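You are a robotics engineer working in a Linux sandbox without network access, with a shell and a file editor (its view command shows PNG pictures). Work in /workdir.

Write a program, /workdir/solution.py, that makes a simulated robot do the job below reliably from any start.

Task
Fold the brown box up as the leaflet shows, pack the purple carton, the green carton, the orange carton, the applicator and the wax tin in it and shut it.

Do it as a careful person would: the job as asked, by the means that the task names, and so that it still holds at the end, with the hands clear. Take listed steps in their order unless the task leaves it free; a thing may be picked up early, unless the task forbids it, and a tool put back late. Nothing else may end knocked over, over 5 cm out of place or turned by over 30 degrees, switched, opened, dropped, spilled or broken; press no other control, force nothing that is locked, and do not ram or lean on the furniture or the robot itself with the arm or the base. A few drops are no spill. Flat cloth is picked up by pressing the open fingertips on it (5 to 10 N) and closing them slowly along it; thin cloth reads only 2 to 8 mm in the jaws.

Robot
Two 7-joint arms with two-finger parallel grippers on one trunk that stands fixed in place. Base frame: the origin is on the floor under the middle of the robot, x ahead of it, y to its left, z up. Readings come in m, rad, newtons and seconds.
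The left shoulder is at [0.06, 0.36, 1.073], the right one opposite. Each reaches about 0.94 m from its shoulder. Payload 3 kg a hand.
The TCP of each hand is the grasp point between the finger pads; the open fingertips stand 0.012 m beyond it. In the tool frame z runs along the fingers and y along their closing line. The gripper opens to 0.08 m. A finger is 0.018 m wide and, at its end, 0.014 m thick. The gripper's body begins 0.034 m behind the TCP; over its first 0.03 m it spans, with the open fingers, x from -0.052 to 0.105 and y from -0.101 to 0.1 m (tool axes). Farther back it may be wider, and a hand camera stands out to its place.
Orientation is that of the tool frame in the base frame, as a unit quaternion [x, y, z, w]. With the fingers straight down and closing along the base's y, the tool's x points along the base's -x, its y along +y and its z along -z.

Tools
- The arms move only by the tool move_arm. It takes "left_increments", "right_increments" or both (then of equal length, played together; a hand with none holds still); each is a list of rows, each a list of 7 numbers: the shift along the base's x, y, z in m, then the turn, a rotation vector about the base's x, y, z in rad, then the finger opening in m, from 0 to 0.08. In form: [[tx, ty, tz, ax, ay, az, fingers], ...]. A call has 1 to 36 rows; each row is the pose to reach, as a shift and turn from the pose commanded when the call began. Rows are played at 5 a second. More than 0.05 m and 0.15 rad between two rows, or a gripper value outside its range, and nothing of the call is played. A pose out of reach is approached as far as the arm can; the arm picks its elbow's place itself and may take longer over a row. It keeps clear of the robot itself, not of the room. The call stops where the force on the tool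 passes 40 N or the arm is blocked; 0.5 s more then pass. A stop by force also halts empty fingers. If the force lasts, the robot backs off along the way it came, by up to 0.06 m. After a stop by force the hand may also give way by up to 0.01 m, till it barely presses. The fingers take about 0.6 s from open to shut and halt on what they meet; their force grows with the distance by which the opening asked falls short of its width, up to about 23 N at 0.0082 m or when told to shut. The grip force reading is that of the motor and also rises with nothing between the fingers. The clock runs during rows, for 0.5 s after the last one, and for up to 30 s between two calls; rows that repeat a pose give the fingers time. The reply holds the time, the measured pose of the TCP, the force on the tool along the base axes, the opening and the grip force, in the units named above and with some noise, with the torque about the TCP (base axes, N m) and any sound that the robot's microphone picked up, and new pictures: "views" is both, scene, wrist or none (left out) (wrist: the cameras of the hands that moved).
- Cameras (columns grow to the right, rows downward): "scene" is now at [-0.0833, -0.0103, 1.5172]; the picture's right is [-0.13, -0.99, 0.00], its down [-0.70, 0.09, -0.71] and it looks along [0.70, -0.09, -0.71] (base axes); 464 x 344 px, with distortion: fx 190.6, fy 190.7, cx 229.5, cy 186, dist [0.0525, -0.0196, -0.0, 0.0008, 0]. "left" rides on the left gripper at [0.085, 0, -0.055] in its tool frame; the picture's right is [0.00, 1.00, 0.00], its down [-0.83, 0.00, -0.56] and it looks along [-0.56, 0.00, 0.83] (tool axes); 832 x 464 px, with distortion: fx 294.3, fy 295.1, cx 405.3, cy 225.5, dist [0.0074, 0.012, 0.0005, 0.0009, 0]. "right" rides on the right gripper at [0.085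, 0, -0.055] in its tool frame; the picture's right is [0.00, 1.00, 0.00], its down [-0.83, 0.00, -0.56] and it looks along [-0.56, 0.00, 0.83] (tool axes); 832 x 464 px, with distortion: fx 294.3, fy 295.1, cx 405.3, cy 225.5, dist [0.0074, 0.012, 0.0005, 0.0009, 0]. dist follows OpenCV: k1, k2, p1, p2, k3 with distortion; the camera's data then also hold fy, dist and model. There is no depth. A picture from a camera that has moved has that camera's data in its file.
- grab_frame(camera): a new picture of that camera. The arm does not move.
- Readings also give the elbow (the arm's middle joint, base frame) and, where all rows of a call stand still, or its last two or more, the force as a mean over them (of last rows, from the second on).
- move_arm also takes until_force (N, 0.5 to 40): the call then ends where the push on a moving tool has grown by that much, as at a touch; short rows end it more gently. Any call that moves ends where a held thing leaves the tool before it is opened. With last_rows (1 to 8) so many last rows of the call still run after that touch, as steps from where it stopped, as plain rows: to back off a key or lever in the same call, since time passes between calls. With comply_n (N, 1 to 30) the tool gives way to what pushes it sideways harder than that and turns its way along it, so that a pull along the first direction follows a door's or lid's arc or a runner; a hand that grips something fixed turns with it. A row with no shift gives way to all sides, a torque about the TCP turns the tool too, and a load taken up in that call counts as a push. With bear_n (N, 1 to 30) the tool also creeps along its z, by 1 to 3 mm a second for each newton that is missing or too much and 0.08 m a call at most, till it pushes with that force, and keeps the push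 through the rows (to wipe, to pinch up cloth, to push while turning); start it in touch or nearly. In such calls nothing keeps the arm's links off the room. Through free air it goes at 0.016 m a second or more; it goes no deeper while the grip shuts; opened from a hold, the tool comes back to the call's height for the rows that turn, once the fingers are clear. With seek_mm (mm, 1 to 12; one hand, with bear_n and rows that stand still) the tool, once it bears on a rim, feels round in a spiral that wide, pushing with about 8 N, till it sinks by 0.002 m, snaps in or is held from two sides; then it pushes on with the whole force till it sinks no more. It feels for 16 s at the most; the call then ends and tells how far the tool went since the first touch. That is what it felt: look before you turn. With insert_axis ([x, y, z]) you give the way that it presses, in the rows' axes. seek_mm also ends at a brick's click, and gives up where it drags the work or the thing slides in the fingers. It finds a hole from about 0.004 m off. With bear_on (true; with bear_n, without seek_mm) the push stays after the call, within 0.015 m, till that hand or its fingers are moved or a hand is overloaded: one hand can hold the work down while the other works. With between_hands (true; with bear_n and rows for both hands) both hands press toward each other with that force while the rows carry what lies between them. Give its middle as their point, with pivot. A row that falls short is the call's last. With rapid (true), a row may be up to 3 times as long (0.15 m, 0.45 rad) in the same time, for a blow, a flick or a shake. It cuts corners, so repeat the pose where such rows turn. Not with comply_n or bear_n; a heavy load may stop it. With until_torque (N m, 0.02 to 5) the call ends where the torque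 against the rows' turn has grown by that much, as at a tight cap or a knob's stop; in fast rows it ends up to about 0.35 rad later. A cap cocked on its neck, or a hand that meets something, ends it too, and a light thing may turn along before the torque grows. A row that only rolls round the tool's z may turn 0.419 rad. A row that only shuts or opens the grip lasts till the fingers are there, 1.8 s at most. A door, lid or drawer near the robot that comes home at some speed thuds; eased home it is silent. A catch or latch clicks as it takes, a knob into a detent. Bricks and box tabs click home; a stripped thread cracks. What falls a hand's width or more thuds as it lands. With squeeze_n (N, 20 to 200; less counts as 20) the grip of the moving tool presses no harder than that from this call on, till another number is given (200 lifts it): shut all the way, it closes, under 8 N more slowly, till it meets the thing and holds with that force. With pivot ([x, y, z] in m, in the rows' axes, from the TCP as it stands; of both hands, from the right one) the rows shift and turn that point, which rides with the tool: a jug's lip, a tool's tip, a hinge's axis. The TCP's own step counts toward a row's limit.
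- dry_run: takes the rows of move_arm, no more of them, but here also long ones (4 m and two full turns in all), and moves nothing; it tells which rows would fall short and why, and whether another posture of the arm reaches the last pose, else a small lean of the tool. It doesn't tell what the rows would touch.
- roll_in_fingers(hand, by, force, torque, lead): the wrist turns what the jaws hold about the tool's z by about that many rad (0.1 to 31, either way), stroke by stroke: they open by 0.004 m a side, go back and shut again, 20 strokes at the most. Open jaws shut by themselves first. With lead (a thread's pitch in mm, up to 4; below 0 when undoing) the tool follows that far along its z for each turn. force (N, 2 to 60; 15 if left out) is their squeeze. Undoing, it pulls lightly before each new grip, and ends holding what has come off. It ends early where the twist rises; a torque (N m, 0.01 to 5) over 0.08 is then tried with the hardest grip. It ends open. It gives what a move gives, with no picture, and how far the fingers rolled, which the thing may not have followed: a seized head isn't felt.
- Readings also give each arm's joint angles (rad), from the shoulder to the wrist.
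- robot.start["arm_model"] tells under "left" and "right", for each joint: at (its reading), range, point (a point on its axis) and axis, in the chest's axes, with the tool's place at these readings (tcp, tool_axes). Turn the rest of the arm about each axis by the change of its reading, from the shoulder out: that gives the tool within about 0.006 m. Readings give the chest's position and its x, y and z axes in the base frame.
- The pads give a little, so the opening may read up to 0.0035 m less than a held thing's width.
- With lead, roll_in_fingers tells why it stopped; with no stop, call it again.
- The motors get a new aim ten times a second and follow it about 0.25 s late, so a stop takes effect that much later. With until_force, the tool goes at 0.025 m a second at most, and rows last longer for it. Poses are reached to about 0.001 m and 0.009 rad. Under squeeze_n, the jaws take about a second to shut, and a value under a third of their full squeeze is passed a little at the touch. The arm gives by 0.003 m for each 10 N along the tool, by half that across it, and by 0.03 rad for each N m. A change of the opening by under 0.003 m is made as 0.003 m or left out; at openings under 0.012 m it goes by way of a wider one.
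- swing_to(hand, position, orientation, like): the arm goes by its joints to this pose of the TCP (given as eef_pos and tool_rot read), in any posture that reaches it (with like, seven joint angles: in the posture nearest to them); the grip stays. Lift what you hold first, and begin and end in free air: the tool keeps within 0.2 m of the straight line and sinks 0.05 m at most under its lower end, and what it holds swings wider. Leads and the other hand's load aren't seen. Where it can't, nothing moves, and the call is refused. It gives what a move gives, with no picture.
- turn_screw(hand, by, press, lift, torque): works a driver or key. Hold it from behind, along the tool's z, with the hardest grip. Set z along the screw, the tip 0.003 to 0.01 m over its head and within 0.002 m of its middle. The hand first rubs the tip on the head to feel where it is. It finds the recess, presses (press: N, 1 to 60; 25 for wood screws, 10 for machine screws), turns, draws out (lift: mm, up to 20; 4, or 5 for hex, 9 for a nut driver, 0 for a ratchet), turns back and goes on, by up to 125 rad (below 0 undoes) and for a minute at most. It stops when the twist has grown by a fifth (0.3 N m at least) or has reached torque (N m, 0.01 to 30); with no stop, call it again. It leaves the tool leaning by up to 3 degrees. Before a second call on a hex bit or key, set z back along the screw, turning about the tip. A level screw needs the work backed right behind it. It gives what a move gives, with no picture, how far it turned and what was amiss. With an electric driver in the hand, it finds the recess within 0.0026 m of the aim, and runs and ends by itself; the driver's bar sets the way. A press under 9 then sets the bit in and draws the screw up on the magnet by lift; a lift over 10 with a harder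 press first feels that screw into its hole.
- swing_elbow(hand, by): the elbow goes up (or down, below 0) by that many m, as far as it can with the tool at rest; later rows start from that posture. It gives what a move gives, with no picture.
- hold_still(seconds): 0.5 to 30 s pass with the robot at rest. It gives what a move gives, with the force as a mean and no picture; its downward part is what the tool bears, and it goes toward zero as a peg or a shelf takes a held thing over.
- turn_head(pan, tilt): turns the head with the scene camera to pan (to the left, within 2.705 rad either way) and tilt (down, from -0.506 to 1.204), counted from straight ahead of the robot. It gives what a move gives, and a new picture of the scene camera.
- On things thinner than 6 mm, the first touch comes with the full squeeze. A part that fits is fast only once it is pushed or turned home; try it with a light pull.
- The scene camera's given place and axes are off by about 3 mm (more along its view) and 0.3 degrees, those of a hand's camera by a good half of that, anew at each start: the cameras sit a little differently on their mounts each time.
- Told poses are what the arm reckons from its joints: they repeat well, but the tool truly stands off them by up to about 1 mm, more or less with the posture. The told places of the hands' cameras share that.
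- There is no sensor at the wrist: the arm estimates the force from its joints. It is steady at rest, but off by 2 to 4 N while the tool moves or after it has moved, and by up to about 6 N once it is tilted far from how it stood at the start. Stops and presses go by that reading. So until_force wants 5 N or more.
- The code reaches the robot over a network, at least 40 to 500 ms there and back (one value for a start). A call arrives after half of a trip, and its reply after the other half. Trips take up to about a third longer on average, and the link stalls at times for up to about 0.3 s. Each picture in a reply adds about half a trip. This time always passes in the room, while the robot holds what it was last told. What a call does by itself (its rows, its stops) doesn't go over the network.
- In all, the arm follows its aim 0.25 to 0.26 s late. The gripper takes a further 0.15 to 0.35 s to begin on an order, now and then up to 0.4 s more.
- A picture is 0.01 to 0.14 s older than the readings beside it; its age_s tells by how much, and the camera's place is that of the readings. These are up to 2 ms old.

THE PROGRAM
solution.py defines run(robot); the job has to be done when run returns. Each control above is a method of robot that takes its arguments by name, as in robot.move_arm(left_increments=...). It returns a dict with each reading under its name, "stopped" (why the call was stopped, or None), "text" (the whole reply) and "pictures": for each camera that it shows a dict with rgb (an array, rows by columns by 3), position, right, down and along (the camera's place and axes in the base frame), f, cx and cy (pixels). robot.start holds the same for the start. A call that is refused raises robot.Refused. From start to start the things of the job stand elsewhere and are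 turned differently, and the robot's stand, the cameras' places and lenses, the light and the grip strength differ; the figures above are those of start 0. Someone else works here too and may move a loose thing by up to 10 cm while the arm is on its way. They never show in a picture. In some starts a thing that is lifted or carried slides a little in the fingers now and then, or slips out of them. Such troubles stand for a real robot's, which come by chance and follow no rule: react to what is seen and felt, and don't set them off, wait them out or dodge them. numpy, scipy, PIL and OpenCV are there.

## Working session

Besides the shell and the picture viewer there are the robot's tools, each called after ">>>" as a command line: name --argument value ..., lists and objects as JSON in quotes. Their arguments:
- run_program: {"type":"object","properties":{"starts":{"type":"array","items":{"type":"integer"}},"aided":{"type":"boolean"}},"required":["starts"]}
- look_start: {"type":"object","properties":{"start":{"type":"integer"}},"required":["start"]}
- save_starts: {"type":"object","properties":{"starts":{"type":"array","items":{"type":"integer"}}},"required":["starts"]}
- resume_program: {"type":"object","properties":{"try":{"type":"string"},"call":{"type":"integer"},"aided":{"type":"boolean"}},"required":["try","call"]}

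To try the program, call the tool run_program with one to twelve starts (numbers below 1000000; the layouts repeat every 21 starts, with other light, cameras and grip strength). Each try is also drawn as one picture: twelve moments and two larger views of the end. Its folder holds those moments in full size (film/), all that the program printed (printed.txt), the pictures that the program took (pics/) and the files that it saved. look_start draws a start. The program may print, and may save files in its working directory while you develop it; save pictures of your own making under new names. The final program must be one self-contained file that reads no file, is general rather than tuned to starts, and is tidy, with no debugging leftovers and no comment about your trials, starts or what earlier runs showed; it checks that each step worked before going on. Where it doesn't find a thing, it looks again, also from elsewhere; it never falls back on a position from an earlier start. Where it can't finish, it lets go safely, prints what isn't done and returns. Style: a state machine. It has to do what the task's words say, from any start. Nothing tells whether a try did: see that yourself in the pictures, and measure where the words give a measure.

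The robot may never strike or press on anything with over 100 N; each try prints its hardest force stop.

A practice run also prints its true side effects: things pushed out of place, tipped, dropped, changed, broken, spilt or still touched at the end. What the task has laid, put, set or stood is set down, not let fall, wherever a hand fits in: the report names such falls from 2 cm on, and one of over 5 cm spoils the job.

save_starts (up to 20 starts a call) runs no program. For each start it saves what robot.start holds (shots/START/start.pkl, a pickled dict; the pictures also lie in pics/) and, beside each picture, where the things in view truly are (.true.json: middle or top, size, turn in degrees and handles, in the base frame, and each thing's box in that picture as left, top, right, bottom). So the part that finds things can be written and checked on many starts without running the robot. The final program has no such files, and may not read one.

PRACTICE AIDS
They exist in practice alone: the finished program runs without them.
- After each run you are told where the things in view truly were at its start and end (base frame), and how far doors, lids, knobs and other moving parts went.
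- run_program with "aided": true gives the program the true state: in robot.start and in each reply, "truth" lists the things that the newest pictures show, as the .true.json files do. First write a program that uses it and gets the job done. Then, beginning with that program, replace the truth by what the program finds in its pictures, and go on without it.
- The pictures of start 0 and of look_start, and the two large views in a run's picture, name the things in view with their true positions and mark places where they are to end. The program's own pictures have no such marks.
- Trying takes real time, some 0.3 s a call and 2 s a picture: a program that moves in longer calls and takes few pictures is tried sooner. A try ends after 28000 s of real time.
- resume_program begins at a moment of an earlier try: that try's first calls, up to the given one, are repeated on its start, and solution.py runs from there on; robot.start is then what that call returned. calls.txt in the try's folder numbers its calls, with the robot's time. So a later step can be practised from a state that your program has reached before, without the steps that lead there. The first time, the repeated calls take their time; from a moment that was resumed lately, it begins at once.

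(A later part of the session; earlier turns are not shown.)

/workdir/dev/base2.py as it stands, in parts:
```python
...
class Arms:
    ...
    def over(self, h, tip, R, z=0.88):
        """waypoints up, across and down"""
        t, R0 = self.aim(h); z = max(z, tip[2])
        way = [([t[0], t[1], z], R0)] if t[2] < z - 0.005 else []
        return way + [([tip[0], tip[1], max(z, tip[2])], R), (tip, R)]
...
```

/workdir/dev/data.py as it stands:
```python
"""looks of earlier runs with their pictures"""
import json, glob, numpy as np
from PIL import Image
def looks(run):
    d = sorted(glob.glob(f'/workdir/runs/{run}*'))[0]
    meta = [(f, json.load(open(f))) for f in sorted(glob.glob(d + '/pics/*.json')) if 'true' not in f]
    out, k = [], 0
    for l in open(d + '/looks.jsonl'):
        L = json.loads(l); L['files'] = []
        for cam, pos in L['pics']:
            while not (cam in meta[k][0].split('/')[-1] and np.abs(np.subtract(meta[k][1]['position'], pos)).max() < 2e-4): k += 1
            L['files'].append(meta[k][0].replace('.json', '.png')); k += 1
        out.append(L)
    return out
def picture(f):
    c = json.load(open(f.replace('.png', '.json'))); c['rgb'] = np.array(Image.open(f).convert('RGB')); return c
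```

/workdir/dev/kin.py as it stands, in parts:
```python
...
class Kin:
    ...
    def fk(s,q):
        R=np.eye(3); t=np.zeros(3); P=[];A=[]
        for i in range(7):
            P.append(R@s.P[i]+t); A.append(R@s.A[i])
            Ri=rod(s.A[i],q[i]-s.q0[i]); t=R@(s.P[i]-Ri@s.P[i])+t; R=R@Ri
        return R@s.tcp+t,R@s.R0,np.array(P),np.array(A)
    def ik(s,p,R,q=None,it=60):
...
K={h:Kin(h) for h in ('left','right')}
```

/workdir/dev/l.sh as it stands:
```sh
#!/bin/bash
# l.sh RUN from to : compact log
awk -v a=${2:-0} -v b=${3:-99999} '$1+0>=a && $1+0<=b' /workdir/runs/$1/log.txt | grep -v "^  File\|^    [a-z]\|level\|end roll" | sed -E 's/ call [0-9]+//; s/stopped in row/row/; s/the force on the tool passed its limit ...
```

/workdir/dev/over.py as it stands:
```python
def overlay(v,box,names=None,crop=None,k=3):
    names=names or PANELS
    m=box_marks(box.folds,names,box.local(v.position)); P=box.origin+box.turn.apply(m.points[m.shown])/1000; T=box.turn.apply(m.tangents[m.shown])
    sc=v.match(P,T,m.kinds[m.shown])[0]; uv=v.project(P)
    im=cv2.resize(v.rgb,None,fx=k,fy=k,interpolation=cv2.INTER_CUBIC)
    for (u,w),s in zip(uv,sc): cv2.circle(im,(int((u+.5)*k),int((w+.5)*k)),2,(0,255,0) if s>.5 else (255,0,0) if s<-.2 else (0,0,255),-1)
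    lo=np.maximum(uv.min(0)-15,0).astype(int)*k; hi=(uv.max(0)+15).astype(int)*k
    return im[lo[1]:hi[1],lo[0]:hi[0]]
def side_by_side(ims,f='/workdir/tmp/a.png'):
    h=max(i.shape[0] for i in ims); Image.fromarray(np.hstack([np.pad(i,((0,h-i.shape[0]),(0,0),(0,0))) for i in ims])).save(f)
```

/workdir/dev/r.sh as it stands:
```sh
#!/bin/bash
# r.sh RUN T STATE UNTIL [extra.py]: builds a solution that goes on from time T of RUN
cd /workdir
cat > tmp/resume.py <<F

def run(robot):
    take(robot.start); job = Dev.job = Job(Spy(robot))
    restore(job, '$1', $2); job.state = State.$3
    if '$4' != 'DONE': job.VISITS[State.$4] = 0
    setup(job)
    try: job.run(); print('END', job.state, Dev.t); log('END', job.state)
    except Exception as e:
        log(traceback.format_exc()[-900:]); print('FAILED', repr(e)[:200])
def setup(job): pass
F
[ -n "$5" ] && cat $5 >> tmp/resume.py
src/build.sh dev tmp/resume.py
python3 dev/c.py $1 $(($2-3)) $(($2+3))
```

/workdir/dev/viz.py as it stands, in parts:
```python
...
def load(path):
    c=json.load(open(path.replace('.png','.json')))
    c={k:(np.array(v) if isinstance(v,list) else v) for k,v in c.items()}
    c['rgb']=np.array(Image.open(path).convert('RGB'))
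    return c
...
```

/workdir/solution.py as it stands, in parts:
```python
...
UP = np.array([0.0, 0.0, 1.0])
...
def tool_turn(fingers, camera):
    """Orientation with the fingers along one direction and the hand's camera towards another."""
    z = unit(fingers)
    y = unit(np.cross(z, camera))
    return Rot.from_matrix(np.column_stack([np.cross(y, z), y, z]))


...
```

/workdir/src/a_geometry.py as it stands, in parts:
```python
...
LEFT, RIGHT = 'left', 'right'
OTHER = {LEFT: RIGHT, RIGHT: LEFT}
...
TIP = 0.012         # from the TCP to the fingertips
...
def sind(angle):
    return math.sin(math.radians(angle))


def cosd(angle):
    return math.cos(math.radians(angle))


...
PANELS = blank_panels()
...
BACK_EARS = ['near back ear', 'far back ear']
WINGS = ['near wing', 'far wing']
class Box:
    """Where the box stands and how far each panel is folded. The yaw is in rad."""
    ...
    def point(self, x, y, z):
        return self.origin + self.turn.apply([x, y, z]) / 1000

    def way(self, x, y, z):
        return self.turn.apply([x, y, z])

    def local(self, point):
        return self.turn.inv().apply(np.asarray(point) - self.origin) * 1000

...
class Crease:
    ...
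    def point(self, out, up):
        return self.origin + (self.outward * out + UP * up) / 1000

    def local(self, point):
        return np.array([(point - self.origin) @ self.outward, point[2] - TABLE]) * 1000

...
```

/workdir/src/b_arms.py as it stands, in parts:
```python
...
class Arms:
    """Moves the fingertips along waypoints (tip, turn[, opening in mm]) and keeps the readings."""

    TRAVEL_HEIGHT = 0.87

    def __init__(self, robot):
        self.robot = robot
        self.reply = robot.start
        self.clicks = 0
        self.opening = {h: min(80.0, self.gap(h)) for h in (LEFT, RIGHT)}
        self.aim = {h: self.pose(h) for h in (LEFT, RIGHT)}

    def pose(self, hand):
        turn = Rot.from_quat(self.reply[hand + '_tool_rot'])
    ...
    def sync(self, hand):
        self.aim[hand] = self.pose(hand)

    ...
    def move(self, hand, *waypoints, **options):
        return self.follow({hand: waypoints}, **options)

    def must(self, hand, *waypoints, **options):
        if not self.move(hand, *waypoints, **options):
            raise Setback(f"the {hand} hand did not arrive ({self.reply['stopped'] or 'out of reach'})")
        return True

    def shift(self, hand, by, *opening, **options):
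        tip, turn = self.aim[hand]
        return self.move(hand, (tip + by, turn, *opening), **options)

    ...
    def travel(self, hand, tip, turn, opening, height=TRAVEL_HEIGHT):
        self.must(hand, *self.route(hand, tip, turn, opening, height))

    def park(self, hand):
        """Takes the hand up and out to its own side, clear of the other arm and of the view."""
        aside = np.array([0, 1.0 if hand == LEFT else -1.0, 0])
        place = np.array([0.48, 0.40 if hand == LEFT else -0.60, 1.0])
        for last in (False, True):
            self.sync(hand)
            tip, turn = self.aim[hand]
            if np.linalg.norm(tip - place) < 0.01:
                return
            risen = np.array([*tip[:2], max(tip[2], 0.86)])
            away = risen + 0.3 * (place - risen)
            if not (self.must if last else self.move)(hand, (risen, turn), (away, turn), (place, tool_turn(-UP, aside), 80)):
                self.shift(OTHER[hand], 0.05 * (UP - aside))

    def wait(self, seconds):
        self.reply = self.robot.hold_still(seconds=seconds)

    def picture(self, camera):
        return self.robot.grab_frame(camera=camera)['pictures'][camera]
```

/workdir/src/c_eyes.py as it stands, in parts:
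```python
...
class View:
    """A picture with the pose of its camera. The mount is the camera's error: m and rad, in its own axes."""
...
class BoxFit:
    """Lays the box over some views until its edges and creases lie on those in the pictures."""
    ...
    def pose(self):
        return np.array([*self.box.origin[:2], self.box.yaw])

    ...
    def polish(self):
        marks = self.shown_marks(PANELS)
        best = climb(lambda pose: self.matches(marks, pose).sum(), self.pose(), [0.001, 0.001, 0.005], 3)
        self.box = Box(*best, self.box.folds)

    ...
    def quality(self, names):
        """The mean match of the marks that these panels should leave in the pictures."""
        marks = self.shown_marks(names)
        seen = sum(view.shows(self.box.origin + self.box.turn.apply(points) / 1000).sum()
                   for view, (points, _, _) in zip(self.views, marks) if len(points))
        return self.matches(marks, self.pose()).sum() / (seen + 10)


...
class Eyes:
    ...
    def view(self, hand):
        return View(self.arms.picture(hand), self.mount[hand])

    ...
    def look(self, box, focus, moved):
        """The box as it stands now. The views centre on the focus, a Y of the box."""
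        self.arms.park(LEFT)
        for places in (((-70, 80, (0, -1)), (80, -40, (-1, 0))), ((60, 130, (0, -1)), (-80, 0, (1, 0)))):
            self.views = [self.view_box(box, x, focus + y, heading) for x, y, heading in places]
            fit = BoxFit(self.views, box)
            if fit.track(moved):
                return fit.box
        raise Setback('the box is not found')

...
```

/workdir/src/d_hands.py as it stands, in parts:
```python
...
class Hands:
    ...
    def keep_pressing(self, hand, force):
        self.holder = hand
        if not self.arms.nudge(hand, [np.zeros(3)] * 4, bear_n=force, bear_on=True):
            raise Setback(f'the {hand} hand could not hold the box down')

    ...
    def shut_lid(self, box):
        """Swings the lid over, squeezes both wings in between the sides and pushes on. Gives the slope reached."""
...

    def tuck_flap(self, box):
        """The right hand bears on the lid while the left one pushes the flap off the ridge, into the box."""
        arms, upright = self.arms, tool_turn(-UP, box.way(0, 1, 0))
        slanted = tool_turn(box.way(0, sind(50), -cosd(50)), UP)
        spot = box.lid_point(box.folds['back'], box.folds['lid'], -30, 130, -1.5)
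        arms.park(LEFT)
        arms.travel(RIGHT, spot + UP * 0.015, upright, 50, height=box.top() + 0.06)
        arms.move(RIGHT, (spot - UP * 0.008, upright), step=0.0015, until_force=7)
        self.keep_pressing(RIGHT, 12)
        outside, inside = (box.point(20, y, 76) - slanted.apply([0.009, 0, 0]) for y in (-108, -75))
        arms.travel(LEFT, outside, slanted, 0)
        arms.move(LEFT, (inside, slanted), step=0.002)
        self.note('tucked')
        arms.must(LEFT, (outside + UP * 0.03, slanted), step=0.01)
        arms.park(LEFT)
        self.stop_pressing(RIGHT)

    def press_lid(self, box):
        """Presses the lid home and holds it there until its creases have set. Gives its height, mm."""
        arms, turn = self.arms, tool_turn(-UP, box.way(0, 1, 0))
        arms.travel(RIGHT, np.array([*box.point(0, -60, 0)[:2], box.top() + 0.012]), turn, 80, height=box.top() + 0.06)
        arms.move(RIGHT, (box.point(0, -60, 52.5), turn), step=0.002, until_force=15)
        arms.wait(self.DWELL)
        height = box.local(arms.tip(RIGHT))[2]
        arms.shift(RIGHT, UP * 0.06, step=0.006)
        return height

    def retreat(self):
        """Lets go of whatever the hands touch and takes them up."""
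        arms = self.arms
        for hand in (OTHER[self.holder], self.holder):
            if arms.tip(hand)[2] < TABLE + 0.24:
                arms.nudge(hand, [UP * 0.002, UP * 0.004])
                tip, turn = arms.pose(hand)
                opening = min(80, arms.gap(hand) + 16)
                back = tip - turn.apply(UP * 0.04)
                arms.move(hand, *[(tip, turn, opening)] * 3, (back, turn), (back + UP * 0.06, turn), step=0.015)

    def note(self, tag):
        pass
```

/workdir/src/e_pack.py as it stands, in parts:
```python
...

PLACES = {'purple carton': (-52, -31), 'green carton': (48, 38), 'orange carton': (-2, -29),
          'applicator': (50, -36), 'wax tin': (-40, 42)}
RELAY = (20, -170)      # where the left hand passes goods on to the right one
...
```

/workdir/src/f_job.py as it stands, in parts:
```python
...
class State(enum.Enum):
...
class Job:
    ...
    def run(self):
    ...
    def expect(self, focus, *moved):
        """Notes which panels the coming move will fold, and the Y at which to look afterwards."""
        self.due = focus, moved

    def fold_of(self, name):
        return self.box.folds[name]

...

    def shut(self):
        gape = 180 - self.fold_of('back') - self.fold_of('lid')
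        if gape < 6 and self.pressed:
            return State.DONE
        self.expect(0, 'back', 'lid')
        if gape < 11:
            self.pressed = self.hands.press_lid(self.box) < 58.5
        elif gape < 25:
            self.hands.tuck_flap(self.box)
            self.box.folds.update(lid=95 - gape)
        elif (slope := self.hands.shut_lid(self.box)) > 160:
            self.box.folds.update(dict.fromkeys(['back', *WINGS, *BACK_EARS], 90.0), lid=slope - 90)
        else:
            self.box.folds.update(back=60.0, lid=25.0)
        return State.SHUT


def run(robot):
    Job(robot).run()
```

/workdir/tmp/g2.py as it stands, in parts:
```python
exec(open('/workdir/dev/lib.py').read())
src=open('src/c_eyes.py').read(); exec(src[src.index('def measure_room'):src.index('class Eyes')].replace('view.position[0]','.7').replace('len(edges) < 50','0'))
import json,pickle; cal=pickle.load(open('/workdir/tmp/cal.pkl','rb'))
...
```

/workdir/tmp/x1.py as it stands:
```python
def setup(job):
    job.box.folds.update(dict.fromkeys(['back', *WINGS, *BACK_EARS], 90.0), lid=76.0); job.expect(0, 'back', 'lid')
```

>>> resume_program --try "074_start3" --call 716 --aided true

```text
start 3: the program ran to its end; ended at 2001 s after 95 calls; force stops 1, the hardest at 40 N; side effects: none; picture: runs/077_start3/film.png
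truly, at the start (base frame, m): brown box middle [0.728, -0.317, 0.741], turned -173.0 degrees; purple carton middle [0.851, 0.165, 0.757], turned 130.0 degrees; brown box inside top [0.728, -0.319, 0.743], turned -173.0 degrees; green carton middle [0.801, 0.123, 0.753], turned 130.0 degrees; orange carton middle [0.753, 0.081, 0.754], turned 130.0 degrees; applicator middle [0.708, 0.043, 0.755], turned 130.0 degrees; wax tin middle [0.658, 0.001, 0.754], turned 130.0 degrees; brown box right side middle [0.601, -0.333, 0.741], turned to 0.0 degrees (shut 90.0, open 0.0); brown box right back ear middle [0.615, -0.449, 0.741], turned to 0.0 degrees (shut 90.0, open 0.0); blue goods tray middle [0.756, 0.084, 0.744], turned 130.0 degrees; brown box right front ear middle [0.587, -0.216, 0.741], turned to -0.0 degrees (shut 90.0, open 0.0); brown box back wall middle [0.742, -0.435, 0.741], turned to -0.0 degrees (shut 90.0, open 0.0); brown box right lid wing middle [0.64, -0.565, 0.741], turned to 0.0 degrees (shut 90.0, open 0.0); brown box front wall middle [0.714, -0.2, 0.741], turned to -0.0 degrees (shut 90.0, open 0.0); brown box lid middle [0.756, -0.547, 0.741], turned to 0.0 degrees (shut 90.0, open 0.0); brown box wall top middle [0.71, -0.17, 0.741], turned to -0.0 degrees (shut 90.0, open 0.0)
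truly, at the end (base frame, m): brown box middle [0.678, -0.279, 0.741], turned -175.0 degrees; purple carton middle [0.729, -0.243, 0.756], turned -86.0 degrees; brown box inside top [0.678, -0.281, 0.743], turned -175.0 degrees; green carton middle [0.634, -0.319, 0.752], turned 95.0 degrees; orange carton middle [0.679, -0.247, 0.753], turned 95.0 degrees; applicator middle [0.626, -0.246, 0.754], turned 94.0 degrees; wax tin middle [0.722, -0.318, 0.753], turned 149.0 degrees; brown box back wall middle [0.686, -0.37, 0.768], turned to 90.4 degrees (shut 90.0, open 0.0); brown box right lid wing middle [0.581, -0.289, 0.77], turned to 88.0 degrees (shut 90.0, open 0.0); teal towel middle [0.748, -0.77, 0.759], its own corners [[0.764, -0.762, 0.741], [0.81, -0.849, 0.741], [0.764, -0.801, 0.791], [0.643, -0.705, 0.741]], 28% lying open; brown box right side middle [0.576, -0.288, 0.768], turned to 89.6 degrees (shut 90.0, open 0.0); brown box lid middle [0.678, -0.283, 0.791], turned to 91.8 degrees (shut 90.0, open 0.0); brown box left back ear middle [0.758, -0.36, 0.768], turned to 90.0 degrees (shut 90.0, open 0.0)
truly, parts that move: brown box right side turns from 90 (shut) to 0 (open) degrees: 0 at the start, 0 to 143.6 on the way, 89.6 at the end; brown box right back ear turns from 90 (shut) to 0 (open) degrees: 0 at the start, -20.3 to 150.9 on the way, 90 at the end; brown box right front ear turns from 90 (shut) to 0 (open) degrees: -0 at the start, -20.4 to 131.4 on the way, 89.6 at the end; brown box back wall turns from 90 (shut) to 0 (open) degrees: -0 at the start, -2.7 to 90.4 on the way, 90.4 at the end; brown box right lid wing turns from 90 (shut) to 0 (open) degrees: 0 at the start, 0 to 100.9 on the way, 88 at the end; brown box front wall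 turns from 90 (shut) to 0 (open) degrees: -0 at the start, -0.1 to 90.5 on the way, 89.5 at the end; brown box lid turns from 90 (shut) to 0 (open) degrees: 0 at the start, -1.4 to 91.8 on the way, 91.8 at the end; brown box wall top turns from 90 (shut) to 0 (open) degrees: -0 at the start, -0.1 to 130.3 on the way, 90.9 at the end
Could not shut the lid. Not done: shut the lid.
END State.SHUT 2000.9
```

```bash
cd /workdir; dev/l.sh $(ls runs | tail -1) | grep -v " moved"
```

```text
 1748 parked left [ 1.15 -0.79 -1.17 2.5 -0.8 1.17 -1.06] |  (0.677,-0.279,+5.0) FW=90 WT=91 IW=88 BW=90 LID=75 FL=95 RS=90 RW=88 RFE=90 RBE=88 LS=89 LW=88 LFE=90 LBE=90 E(1.6,-0.7,-0.5) E:LID-3 q0.58
 1755 tuck_flap
 1777 short left [ 0.646 -0.167 0.809] by 0.086 0.26 stretch 0.617 F [-1. 0. -1.] ['tuck_flap', 'travel', 'must', 'move'] [2.859, -1.159, -2.089, 1.747, -0.525, 0.298, 2.07]
 1777 lost SETBACK the left hand did not arrive (out of reach)
 1793 STOP row 33 (left hand): the arm was blocked (forearm on something ou
 1795 STOP row 3 (left hand): the arm was blocked (forearm on something out
 1795 lost SETBACK the left hand did not arrive (row 3 (left hand): the arm was blocked (forearm on something outside); the commanded pose is now
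 1800 STOP row 3 (left hand): the arm was blocked; the commanded pose is no
 1803 STOP row 4 (left hand): the arm was blocked; the commanded pose is no
 1803 lost SETBACK the left hand did not arrive (row 4 (left hand): the arm was blocked; the commanded pose is now the measured one)
 1805 STOP row 4 (left hand): the arm was blocked (forearm on something out |  (0.677,-0.279,+5.0) RBE=90 E(2.0,-1.4,0.0) E:LW-8 q0.79
 1814 tuck_flap
 1836 short left [ 0.645 -0.166 0.809] by 0.088 0.28 stretch 0.615 F [-2. 1. -1.] ['tuck_flap', 'travel', 'must', 'move'] [2.855, -1.141, -2.098, 1.766, -0.524, 0.283, 2.065]
 1836 lost SETBACK the left hand did not arrive (out of reach)
 1852 STOP row 32 (left hand): the arm was blocked (forearm on something ou
 1854 STOP row 3 (left hand): the arm was blocked; the commanded pose is no
 1854 lost SETBACK the left hand did not arrive (row 3 (left hand): the arm was blocked; the commanded pose is now the measured one)
 1859 STOP row 4 (left hand): the arm was blocked; the commanded pose is no
 1863 STOP row 4 (left hand): the arm was blocked (forearm on something out
 1863 lost SETBACK the left hand did not arrive (row 4 (left hand): the arm was blocked (forearm on something outside); the commanded pose is now |  (0.677,-0.279,+5.0) E(2.1,-1.3,-0.0) E:LW-10 q0.77
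 1869 tuck_flap
 1893 short left [ 0.645 -0.166 0.809] by 0.088 0.28 stretch 0.615 F [-2. 1. -0.] ['tuck_flap', 'travel', 'must', 'move'] [2.855, -1.147, -2.096, 1.765, -0.532, 0.284, 2.068]
 1893 lost SETBACK the left hand did not arrive (out of reach)
 1910 STOP row 2 (left hand): the arm was blocked (forearm on something out |  (0.678,-0.279,+5.0) LID=84 E(2.9,-1.0,0.3) E:LID-10 E:LW-8 q0.79
 1919 tuck_flap
 1940 short left [ 0.645 -0.167 0.809] by 0.089 0.29 stretch 0.615 F [-2. 2. -2.] ['tuck_flap', 'travel', 'must', 'move'] [2.857, -1.129, -2.105, 1.778, -0.532, 0.267, 2.079]
 1940 lost SETBACK the left hand did not arrive (out of reach)
 1955 STOP row 32 (left hand): the arm was blocked (forearm on something ou
 1957 STOP row 3 (left hand): the arm was blocked; the commanded pose is no
 1957 lost SETBACK the left hand did not arrive (row 3 (left hand): the arm was blocked; the commanded pose is now the measured one)
 1964 STOP row 5 (left hand): the arm was blocked (forearm on something out |  (0.678,-0.279,+5.0) LID=92 E(2.2,-1.4,-0.0) E:LID-5 E:LW-7 q0.56
 1973 press_lid
 1994 -> 52.600047992945036
 2001 parked right [-2.02 1.23 1.82 2.26 -1.15 1.54 -1.3 ]
 2001 END State.SHUT
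```

```bash
cd /workdir; cat dev/kin.py; python3 - <<'E'
import pickle
s=pickle.load(open('shots/0/start.pkl','rb'))
for h in ('left','right'):
    m=s['arm_model'][h]
    print(h, m if not isinstance(m,dict) else {k:(v if k!='joints' else [(j['at'],j['range']) for j in v]) for k,v in m.items()})
E
```

```text
import pickle, numpy as np
from scipy.spatial.transform import Rotation as Rot
D=pickle.load(open('/workdir/shots/0/start.pkl','rb'))
M=D['arm_model']; CH=np.array([0,0,1.0731])
def rod(a,t):
    K=np.array([[0,-a[2],a[1]],[a[2],0,-a[0]],[-a[1],a[0],0]]); return np.eye(3)+np.sin(t)*K+(1-np.cos(t))*K@K
class Kin:
    def __init__(s,h):
        m=M[h]; s.q0=np.array(m['at']); s.lim=np.array(m['range']); s.P=np.array(m['point'])+CH
        s.A=np.array(m['axis']); s.A/=np.linalg.norm(s.A,axis=1)[:,None]
        s.tcp=np.array(m['tcp'])+CH; s.R0=Rot.from_matrix(np.array(m['tool_axes']).T).as_matrix()
    def fk(s,q):
        R=np.eye(3); t=np.zeros(3); P=[];A=[]
        for i in range(7):
            P.append(R@s.P[i]+t); A.append(R@s.A[i])
            Ri=rod(s.A[i],q[i]-s.q0[i]); t=R@(s.P[i]-Ri@s.P[i])+t; R=R@Ri
        return R@s.tcp+t,R@s.R0,np.array(P),np.array(A)
    def ik(s,p,R,q=None,it=60):
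        q=s.q0.copy() if q is None else q.copy(); Rm=R.as_matrix()
        for k in range(it):
            pp,RR,P,A=s.fk(q)
            e=np.r_[p-pp,0.3*Rot.from_matrix(Rm@RR.T).as_rotvec()]
            if np.linalg.norm(e)<2e-4: break
            J=np.vstack([np.cross(A,pp-P).T,0.3*A.T])
            dq=J.T@np.linalg.solve(J@J.T+4e-4*np.eye(6),e)
            q=np.clip(q+dq*min(1,0.3/np.abs(dq).max()),s.lim[:,0],s.lim[:,1])
        return q,np.linalg.norm(e)
K={h:Kin(h) for h in ('left','right')}
left {'at': [0.15115, -0.00611, 0.05672, 2.07014, 0.00052, 1.07844, 0.20717], 'range': [[-2.86234, 2.86234], [-1.72788, 1.72788], [-2.86234, 2.86234], [0.10472, 3.03687], [-2.86234, 2.86234], [-0.57596, 3.12414], [-3.64774, 2.07694]], 'point': [[0.06, 0.36, 0.0], [0.06, 0.36, 0.0], [0.0581, 0.3603, 0.316], [0.1388, 0.3433, 0.3165], [0.508, 0.2655, 0.2073], [0.508, 0.2655, 0.2073], [0.594, 0.2473, 0.1003]], 'axis': [[0.0, 0.0, -1.0], [0.1506, 0.9886, 0.0], [0.006, -0.0009, -1.0], [0.2063, 0.9785, 0.0003], [-0.8619, 0.1816, 0.4735], [0.2061, 0.9785, -0.0002], [0.0008, 0.0, 1.0]], 'slides': [False, False, False, False, False, False, False], 'tcp': [0.5939, 0.2473, 0.0003], 'tool_axes': [[-1.0, 0.0004, 0.0008], [0.0004, 1.0, 0.0], [-0.0008, 0.0, -1.0]]}
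right {'at': [0.23038, -0.20909, 0.1206, 2.38604, 0.03072, 0.96307, 0.33074], 'range': [[-2.86234, 2.86234], [-1.72788, 1.72788], [-2.86234, 2.86234], [0.10472, 3.03687], [-2.86234, 2.86234], [-0.57596, 3.12414], [-3.64774, 2.07694]], 'point': [[0.06, -0.36, 0.0], [0.06, -0.36, 0.0], [-0.0038, -0.375, 0.3091], [0.0719, -0.347, 0.3261], [0.4138, -0.2268, 0.1746], [0.4138, -0.2268, 0.1746], [0.497, -0.1982, 0.0677]], 'axis': [[0.0, 0.0, 1.0], [-0.2283, 0.9736, 0.0], [-0.202, -0.0474, 0.9782], [-0.3413, 0.9396, -0.025], [0.7765, 0.2669, -0.5708], [-0.3249, 0.9458, 0.0003], [0.0001, 0.0003, -1.0]], 'slides': [False, False, False, False, False, False, False], 'tcp': [0.497, -0.1982, -0.0323], 'tool_axes': [[-1.0, -0.0001, -0.0001], [-0.0001, 1.0, 0.0003], [0.0001, 0.0003, -1.0]]}
```

View /workdir/runs/077_start3/film.png

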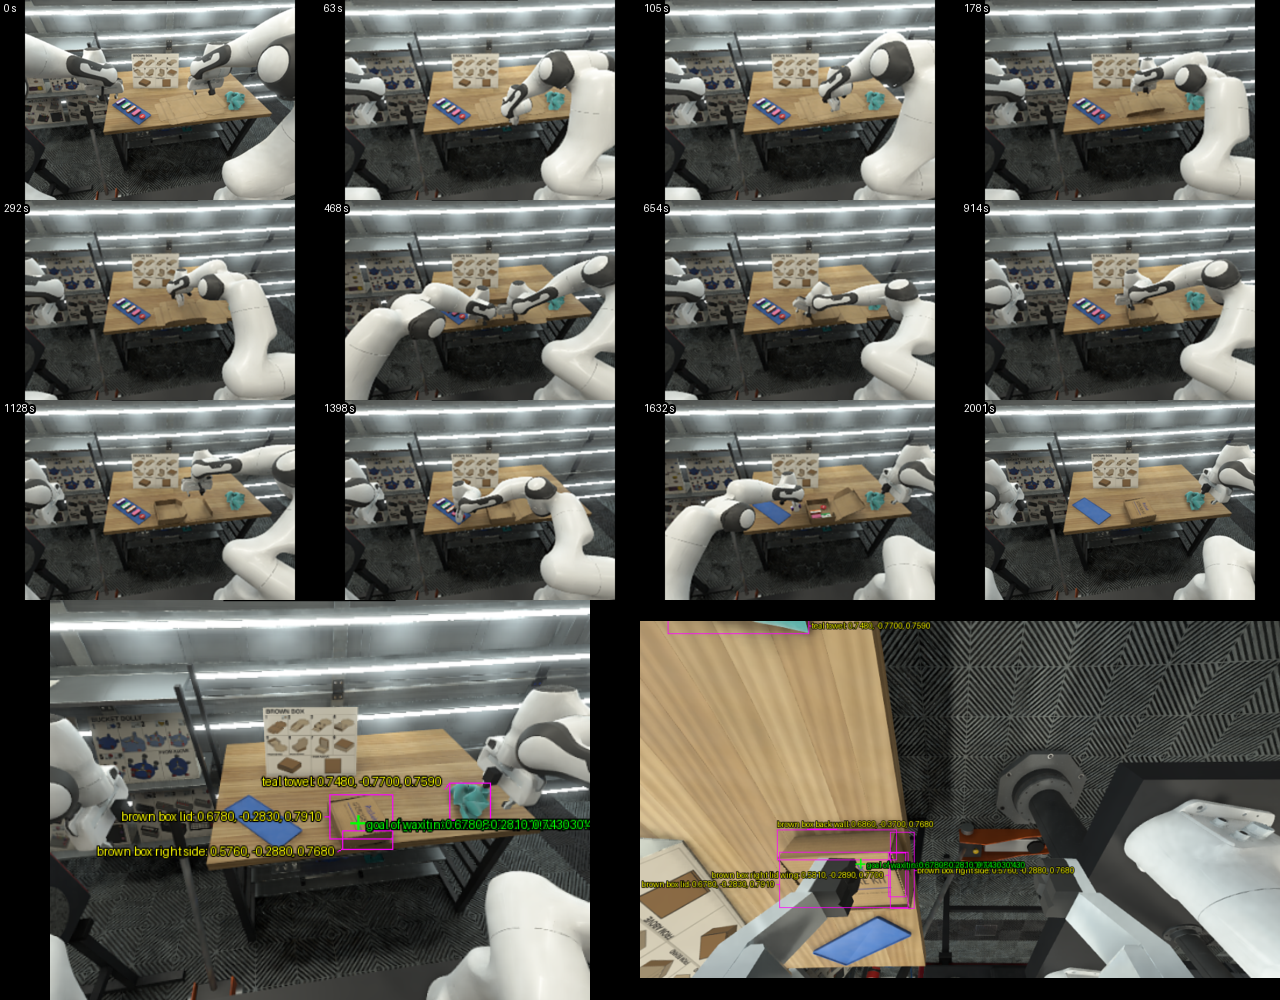

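```bash
cd /workdir; cat > tmp/k1.py <<'E'
import sys; sys.path.insert(0,'dev'); sys.path.insert(0,'.')
from kin import *
from solution import tool_turn, UP
np.set_printoptions(precision=2,suppress=True)
for h,p,a in (('left',[0.48,0.40,1.012],1),('right',[0.48,-0.60,1.012],-1),('left',[0.52,0.46,1.012],1),('right',[0.50,-0.58,1.012],-1)):
    k=K[h]; R=tool_turn(-UP,[0,a,0])
    for q1,q2,q3 in ((-1.5,0.4,1.5),(-1.5,0.7,1.5),(-1.6,1.0,1.5)):
        q,e=k.ik(np.array(p),R,np.array([q1,q2,q3,2.3,-0.5,1.1,-0.9]),200)
        print(h,p,q,round(e,4),k.fk(q)[2][3])
E
python3 tmp/k1.py
```

```text
left [0.48, 0.4, 1.012] [-2.1   0.65  2.05  2.52 -0.66  1.07 -1.16] 0.0 [0.04 0.54 1.35]
left [0.48, 0.4, 1.012] [-2.04  0.72  2.01  2.51 -0.73  1.11 -1.11] 0.0002 [0.04 0.56 1.33]
left [0.48, 0.4, 1.012] [-1.97  0.82  1.97  2.5  -0.81  1.18 -1.04] 0.0001 [0.05 0.58 1.31]
right [0.48, -0.6, 1.012] [-2.19  0.68  1.78  2.32 -0.75  1.13 -1.54] 0.0 [ 0.02 -0.56  1.33]
right [0.48, -0.6, 1.012] [-2.16  0.78  1.78  2.31 -0.83  1.19 -1.49] 0.0001 [ 0.01 -0.58  1.31]
right [0.48, -0.6, 1.012] [-2.12  0.9   1.78  2.29 -0.93  1.28 -1.42] 0.0 [ 0.01 -0.6   1.28]
left [0.52, 0.46, 1.012] [-2.    0.58  1.86  2.37 -0.65  1.06 -1.3 ] 0.0 [0.07 0.53 1.35]
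left [0.52, 0.46, 1.012] [-1.94  0.68  1.83  2.36 -0.75  1.12 -1.23] 0.0001 [0.07 0.56 1.33]
left [0.52, 0.46, 1.012] [-1.89  0.81  1.81  2.34 -0.85  1.21 -1.16] 0.0001 [0.07 0.59 1.31]
right [0.5, -0.58, 1.012] [-2.11  0.64  1.76  2.29 -0.72  1.11 -1.51] 0.0001 [ 0.04 -0.55  1.34]
right [0.5, -0.58, 1.012] [-2.08  0.74  1.75  2.28 -0.81  1.17 -1.45] 0.0 [ 0.03 -0.58  1.32]
right [0.5, -0.58, 1.012] [-2.04  0.88  1.76  2.27 -0.92  1.27 -1.38] 0.0002 [ 0.03 -0.6   1.29]
```

```bash
cd /workdir; python3 - <<'E'
p='src/b_arms.py'; s=open(p).read()
a=s.index('    def park(self, hand):'); b=s.index('    def wait(self, seconds):')
s=s[:a]+'''    def park(self, hand):
        """Takes the hand up and out to its own side, clear of the other arm and of the view."""
        aside = np.array([0, 1.0 if hand == LEFT else -1.0, 0])
        place, upright = np.array([0.48, 0.40 if hand == LEFT else -0.60, 1.0]), tool_turn(-UP, aside)
        for last in (False, True):
            self.sync(hand)
            tip, turn = self.aim[hand]
            if np.linalg.norm(tip - place) < 0.01:
                break
            risen = np.array([*tip[:2], max(tip[2], 0.86)])
            away = risen + 0.3 * (place - risen)
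            if not (self.must if last else self.move)(hand, (risen, turn), (away, turn), (place, upright, 80)):
                self.shift(OTHER[hand], 0.05 * (UP - aside))
        if self.cramped(hand):
            with contextlib.suppress(self.robot.Refused):
                self.reply = self.robot.swing_to(hand=hand, position=(place + UP * TIP).tolist(),
                                                 orientation=upright.as_quat().tolist(), like=self.ELBOW_OUT)
            self.sync(hand)

    def cramped(self, hand):
        """Whether the shoulder stands so that the arm could not reach across."""
        return self.reply[hand + '_joint angles'][1] < 0.1

'''+s[b:]
s=s.replace('''    TRAVEL_HEIGHT = 0.87
''','''    TRAVEL_HEIGHT = 0.87
    ELBOW_OUT = [-2.0, 0.7, 1.9, 2.4, -0.75, 1.1, -1.3]     # the posture of a parked arm, rad
''')
open(p,'w').write(s)

p='src/c_eyes.py'; s=open(p).read()
s=s.replace('''        self.arms.park(LEFT)
        for places in''','''        self.arms.park(LEFT)
        if self.arms.cramped(RIGHT):
            self.arms.park(RIGHT)
        for places in''')
open(p,'w').write(s)

p='src/d_hands.py'; s=open(p).read()
a=s.index('    def tuck_flap(self, box):'); b=s.index('    def retreat(self):')
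s=s[:a]+'''    def press_lid(self, box):
        """Presses the lid home and holds it there until its creases have set. Gives its height, mm."""
        arms, turn = self.arms, tool_turn(-UP, box.way(0, 1, 0))
        home = box.point(-25, -45, 52.5), turn
        arms.travel(RIGHT, box.point(-25, -45, 125), turn, 50, height=0.9)
        arms.move(RIGHT, home, step=0.002, until_force=12)
        if box.local(arms.tip(RIGHT))[2] > 75:
            self.keep_pressing(RIGHT, 12)
            self.tuck_flap(box)
            arms.sync(RIGHT)
            arms.move(RIGHT, home, step=0.002, until_force=12)
        arms.wait(self.DWELL)
        height = box.local(arms.tip(RIGHT))[2]
        arms.shift(RIGHT, UP * 0.06, step=0.006)
        return height

    def tuck_flap(self, box):
        """The left fingers push the flap, whose edge stands on the ridge, into the box."""
        turn = tool_turn(box.way(0, sind(45), -cosd(45)), UP)
        outside, inside = (box.point(25, y, 76) - turn.apply([0.009, 0, 0]) for y in (-108, -76))
        self.arms.travel(LEFT, outside, turn, 0, height=0.85)
        self.arms.move(LEFT, (inside, turn), step=0.002)
        self.note('tucked')
        self.arms.must(LEFT, (outside + UP * 0.03, turn), step=0.01)
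        self.arms.park(LEFT)

'''+s[b:]
open(p,'w').write(s)

p='src/f_job.py'; s=open(p).read()
a=s.index('    def shut(self):'); b=s.index('def run(robot):')
s=s[:a]+'''    def shut(self):
        gape = 180 - self.fold_of('back') - self.fold_of('lid')
        if gape < 10 and self.pressed:
            return State.DONE
        self.expect(0, 'back', 'lid')
        if gape < 25:
            self.pressed = self.hands.press_lid(self.box) < 58.5
            self.box.folds.update(back=90.0, lid=90.0 if self.pressed else 75.0)
        elif (slope := self.hands.shut_lid(self.box)) > 160:
            self.box.folds.update(dict.fromkeys(['back', *WINGS, *BACK_EARS], 90.0), lid=slope - 90)
        else:
            self.box.folds.update(back=60.0, lid=25.0)
        return State.SHUT


'''+s[b:]
open(p,'w').write(s)

p='src/e_pack.py'; s=open(p).read()
s=s.replace("""PLACES = {'purple carton': (-52, -31), 'green carton': (48, 38), 'orange carton': (-2, -29),
          'applicator': (50, -36), 'wax tin': (-40, 42)}""","""PLACES = {'purple carton': (-52, -25), 'green carton': (48, 40), 'orange carton': (-2, -22),
          'applicator': (50, -34), 'wax tin': (-40, 45)}""")
open(p,'w').write(s)
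E
dev/r.sh 074_start3 1738 SHUT DONE tmp/x1.py
```

```text
711:1736(+1.8) 712:1737(+1.8) 713:1737(+0.0 grab_frame) 714:1739(+1.9) 715:1740(+1.1)
```

>>> resume_program --try "074_start3" --call 716 --aided true

```text
start 3: the program ran to its end; ended at 1841 s after 30 calls; force stops 0; side effects: none; picture: runs/078_start3/film.png
truly, at the start (base frame, m): brown box middle [0.728, -0.317, 0.741], turned -173.0 degrees; purple carton middle [0.851, 0.165, 0.757], turned 130.0 degrees; brown box inside top [0.728, -0.319, 0.743], turned -173.0 degrees; green carton middle [0.801, 0.123, 0.753], turned 130.0 degrees; orange carton middle [0.753, 0.081, 0.754], turned 130.0 degrees; applicator middle [0.708, 0.043, 0.755], turned 130.0 degrees; wax tin middle [0.658, 0.001, 0.754], turned 130.0 degrees; brown box right side middle [0.601, -0.333, 0.741], turned to 0.0 degrees (shut 90.0, open 0.0); brown box right back ear middle [0.615, -0.449, 0.741], turned to 0.0 degrees (shut 90.0, open 0.0); blue goods tray middle [0.756, 0.084, 0.744], turned 130.0 degrees; brown box right front ear middle [0.587, -0.216, 0.741], turned to -0.0 degrees (shut 90.0, open 0.0); brown box back wall middle [0.742, -0.435, 0.741], turned to -0.0 degrees (shut 90.0, open 0.0); brown box right lid wing middle [0.64, -0.565, 0.741], turned to 0.0 degrees (shut 90.0, open 0.0); brown box front wall middle [0.714, -0.2, 0.741], turned to -0.0 degrees (shut 90.0, open 0.0); brown box lid middle [0.756, -0.547, 0.741], turned to 0.0 degrees (shut 90.0, open 0.0); brown box wall top middle [0.71, -0.17, 0.741], turned to -0.0 degrees (shut 90.0, open 0.0)
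truly, at the end (base frame, m): brown box middle [0.678, -0.28, 0.741], turned -175.0 degrees; applicator middle [0.626, -0.246, 0.754], turned 94.0 degrees; brown box right back ear middle [0.614, -0.374, 0.768], turned to 90.0 degrees (shut 90.0, open 0.0); brown box back wall middle [0.686, -0.371, 0.768], turned to 90.4 degrees (shut 90.0, open 0.0); brown box right lid wing middle [0.581, -0.29, 0.771], turned to 88.0 degrees (shut 90.0, open 0.0); teal towel middle [0.748, -0.77, 0.759], its own corners [[0.764, -0.762, 0.741], [0.81, -0.849, 0.741], [0.764, -0.801, 0.791], [0.643, -0.705, 0.741]], 28% lying open; brown box right side middle [0.577, -0.289, 0.768], turned to 89.7 degrees (shut 90.0, open 0.0); brown box lid middle [0.678, -0.284, 0.792], turned to 91.0 degrees (shut 90.0, open 0.0)
truly, parts that move: brown box right side turns from 90 (shut) to 0 (open) degrees: 0 at the start, 0 to 89.8 on the way, 89.7 at the end; brown box right back ear turns from 90 (shut) to 0 (open) degrees: 0 at the start, 0 to 90 on the way, 90 at the end; brown box right front ear turns from 90 (shut) to 0 (open) degrees: -0 at the start, -0 to 89.6 on the way, 89.6 at the end; brown box back wall turns from 90 (shut) to 0 (open) degrees: -0 at the start, -0 to 90.5 on the way, 90.4 at the end; brown box right lid wing turns from 90 (shut) to 0 (open) degrees: 0 at the start, 0 to 88 on the way, 88 at the end; brown box front wall turns from 90 (shut) to 0 (open) degrees: -0 at the start, -0 to 89.5 on the way, 89.5 at the end; brown box lid turns from 90 (shut) to 0 (open) degrees: 0 at the start, 0 to 91 on the way, 91 at the end; brown box wall top turns from 90 (shut) to 0 (open) degrees: -0 at the start, -0 to 91 on the way, 91 at the end
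END State.DONE 1841.0
```

```bash
cd /workdir; dev/l.sh $(ls runs | tail -1) | grep -v " moved"
```

```text
 1754 parked left [-2.06 0.69 2.02 2.51 -0.7 1.09 -1.13] |  (0.677,-0.279,+5.0) FW=90 WT=91 IW=88 BW=90 LID=75 FL=95 RS=90 RW=88 RFE=90 RBE=90 LS=89 LW=88 LFE=90 LBE=90 q0.71
 1762 press_lid
 1776 tuck_flap
 1788 tucked (0.678,-0.279,+5.0) 0 [-2. -3. 11.] [-4. 10. -1.]
 1809 -> 53.00000000000004
 1815 NOBOX (0.678,-0.280,+5.0) LID=91 q0.21 |  (0.678,-0.280,+5.0) E:BW+3 E:LID-4 E:RW-8 q0.59
 1841 parked right [-2.05 1.17 1.81 2.27 -1.11 1.48 -1.31]
 1841 END State.DONE
```

```bash
cd /workdir; cat dev/over.py dev/show.py dev/lib.py
```

```text
def overlay(v,box,names=None,crop=None,k=3):
    names=names or PANELS
    m=box_marks(box.folds,names,box.local(v.position)); P=box.origin+box.turn.apply(m.points[m.shown])/1000; T=box.turn.apply(m.tangents[m.shown])
    sc=v.match(P,T,m.kinds[m.shown])[0]; uv=v.project(P)
    im=cv2.resize(v.rgb,None,fx=k,fy=k,interpolation=cv2.INTER_CUBIC)
    for (u,w),s in zip(uv,sc): cv2.circle(im,(int((u+.5)*k),int((w+.5)*k)),2,(0,255,0) if s>.5 else (255,0,0) if s<-.2 else (0,0,255),-1)
    lo=np.maximum(uv.min(0)-15,0).astype(int)*k; hi=(uv.max(0)+15).astype(int)*k
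    return im[lo[1]:hi[1],lo[0]:hi[0]]
def side_by_side(ims,f='/workdir/tmp/a.png'):
    h=max(i.shape[0] for i in ims); Image.fromarray(np.hstack([np.pad(i,((0,h-i.shape[0]),(0,0),(0,0))) for i in ims])).save(f)
import sys; sys.path.insert(0,'/workdir/dev'); import data
from PIL import Image
L=data.looks(sys.argv[1]); fs=[f for i in sys.argv[2:] for f in L[int(i)]['files']]
M=Image.new('RGB',(832*2,400*((len(fs)+1)//2)))
for i,f in enumerate(fs): M.paste(Image.open(f).crop((0,0,832,400)),(i%2*832,i//2*400))
M.save('/workdir/tmp/a.png')
import os, sys
sys.path.insert(0, '/workdir/dev')
exec(''.join(open(f'/workdir/src/{f}').read() for f in sorted(os.listdir('/workdir/src')) if f[0] in 'abcdef' and f.endswith('.py')))
import data, time
from PIL import Image
np.set_printoptions(precision=2, suppress=True, linewidth=170)
def ortho(v, box, xr, yr, res, z=3):
    X, Y = np.meshgrid(np.arange(*xr, res), np.arange(*yr, res), indexing='ij')
    P = box.origin + box.turn.apply(np.stack([X, Y, X * 0 + z], -1).reshape(-1, 3)) / 1000
    uv = v.project(P).reshape(*X.shape, 2).astype(np.float32)
    return cv2.remap(v.rgb, uv[..., 0], uv[..., 1], cv2.INTER_CUBIC)
```

```bash
cd /workdir; cat > tmp/o1.py <<'E'
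exec(open('/workdir/dev/lib.py').read()); exec(open('/workdir/dev/over.py').read())
L=data.looks(sys.argv[1]); l=L[int(sys.argv[2])]
vs=[View(data.picture(f),np.array(l['mount'])) for f in l['files']]
t=Box(*l['true']); print('true',l['true'][:3],'est',l['est'][:3],{k:round(v) for k,v in l['est'][3].items()})
f=BoxFit(vs,t); print('q true',f.quality(PANELS)); f.polish(); print('polished',f.quality(PANELS), f.pose())
print({n:round(f.quality([n]),2) for n in PANELS})
side_by_side([overlay(v,f.box) for v in vs])
E
python3 tmp/o1.py 078 1
```

```text
true [0.678, -0.28, -3.0543261909900767] est [0.6769443, -0.28156369999999836, 3.2344520750491994] {'front': 89, 'ridge': 108, 'inner': 93, 'back': 90, 'lid': 90, 'flap': 95, 'near side': 90, 'near wing': 83, 'near front ear': 97, 'near back ear': 86, 'far side': 88, 'far wing': 90, 'far front ear': 96, 'far back ear': 87}
q true 0.3369249051384483
polished 0.43534709971438174 [ 0.68 -0.28 -3.05]
{'base': np.float64(0.0), 'front': np.float64(0.25), 'ridge': np.float64(0.28), 'inner': np.float64(0.54), 'back': np.float64(0.26), 'lid': np.float64(1.53), 'flap': np.float64(-0.48), 'near side': np.float64(0.29), 'near wing': np.float64(-0.45), 'near front ear': np.float64(0.05), 'near back ear': np.float64(0.17), 'far side': np.float64(0.64), 'far wing': np.float64(-0.36), 'far front ear': np.float64(0.29), 'far back ear': np.float64(0.0)}
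```

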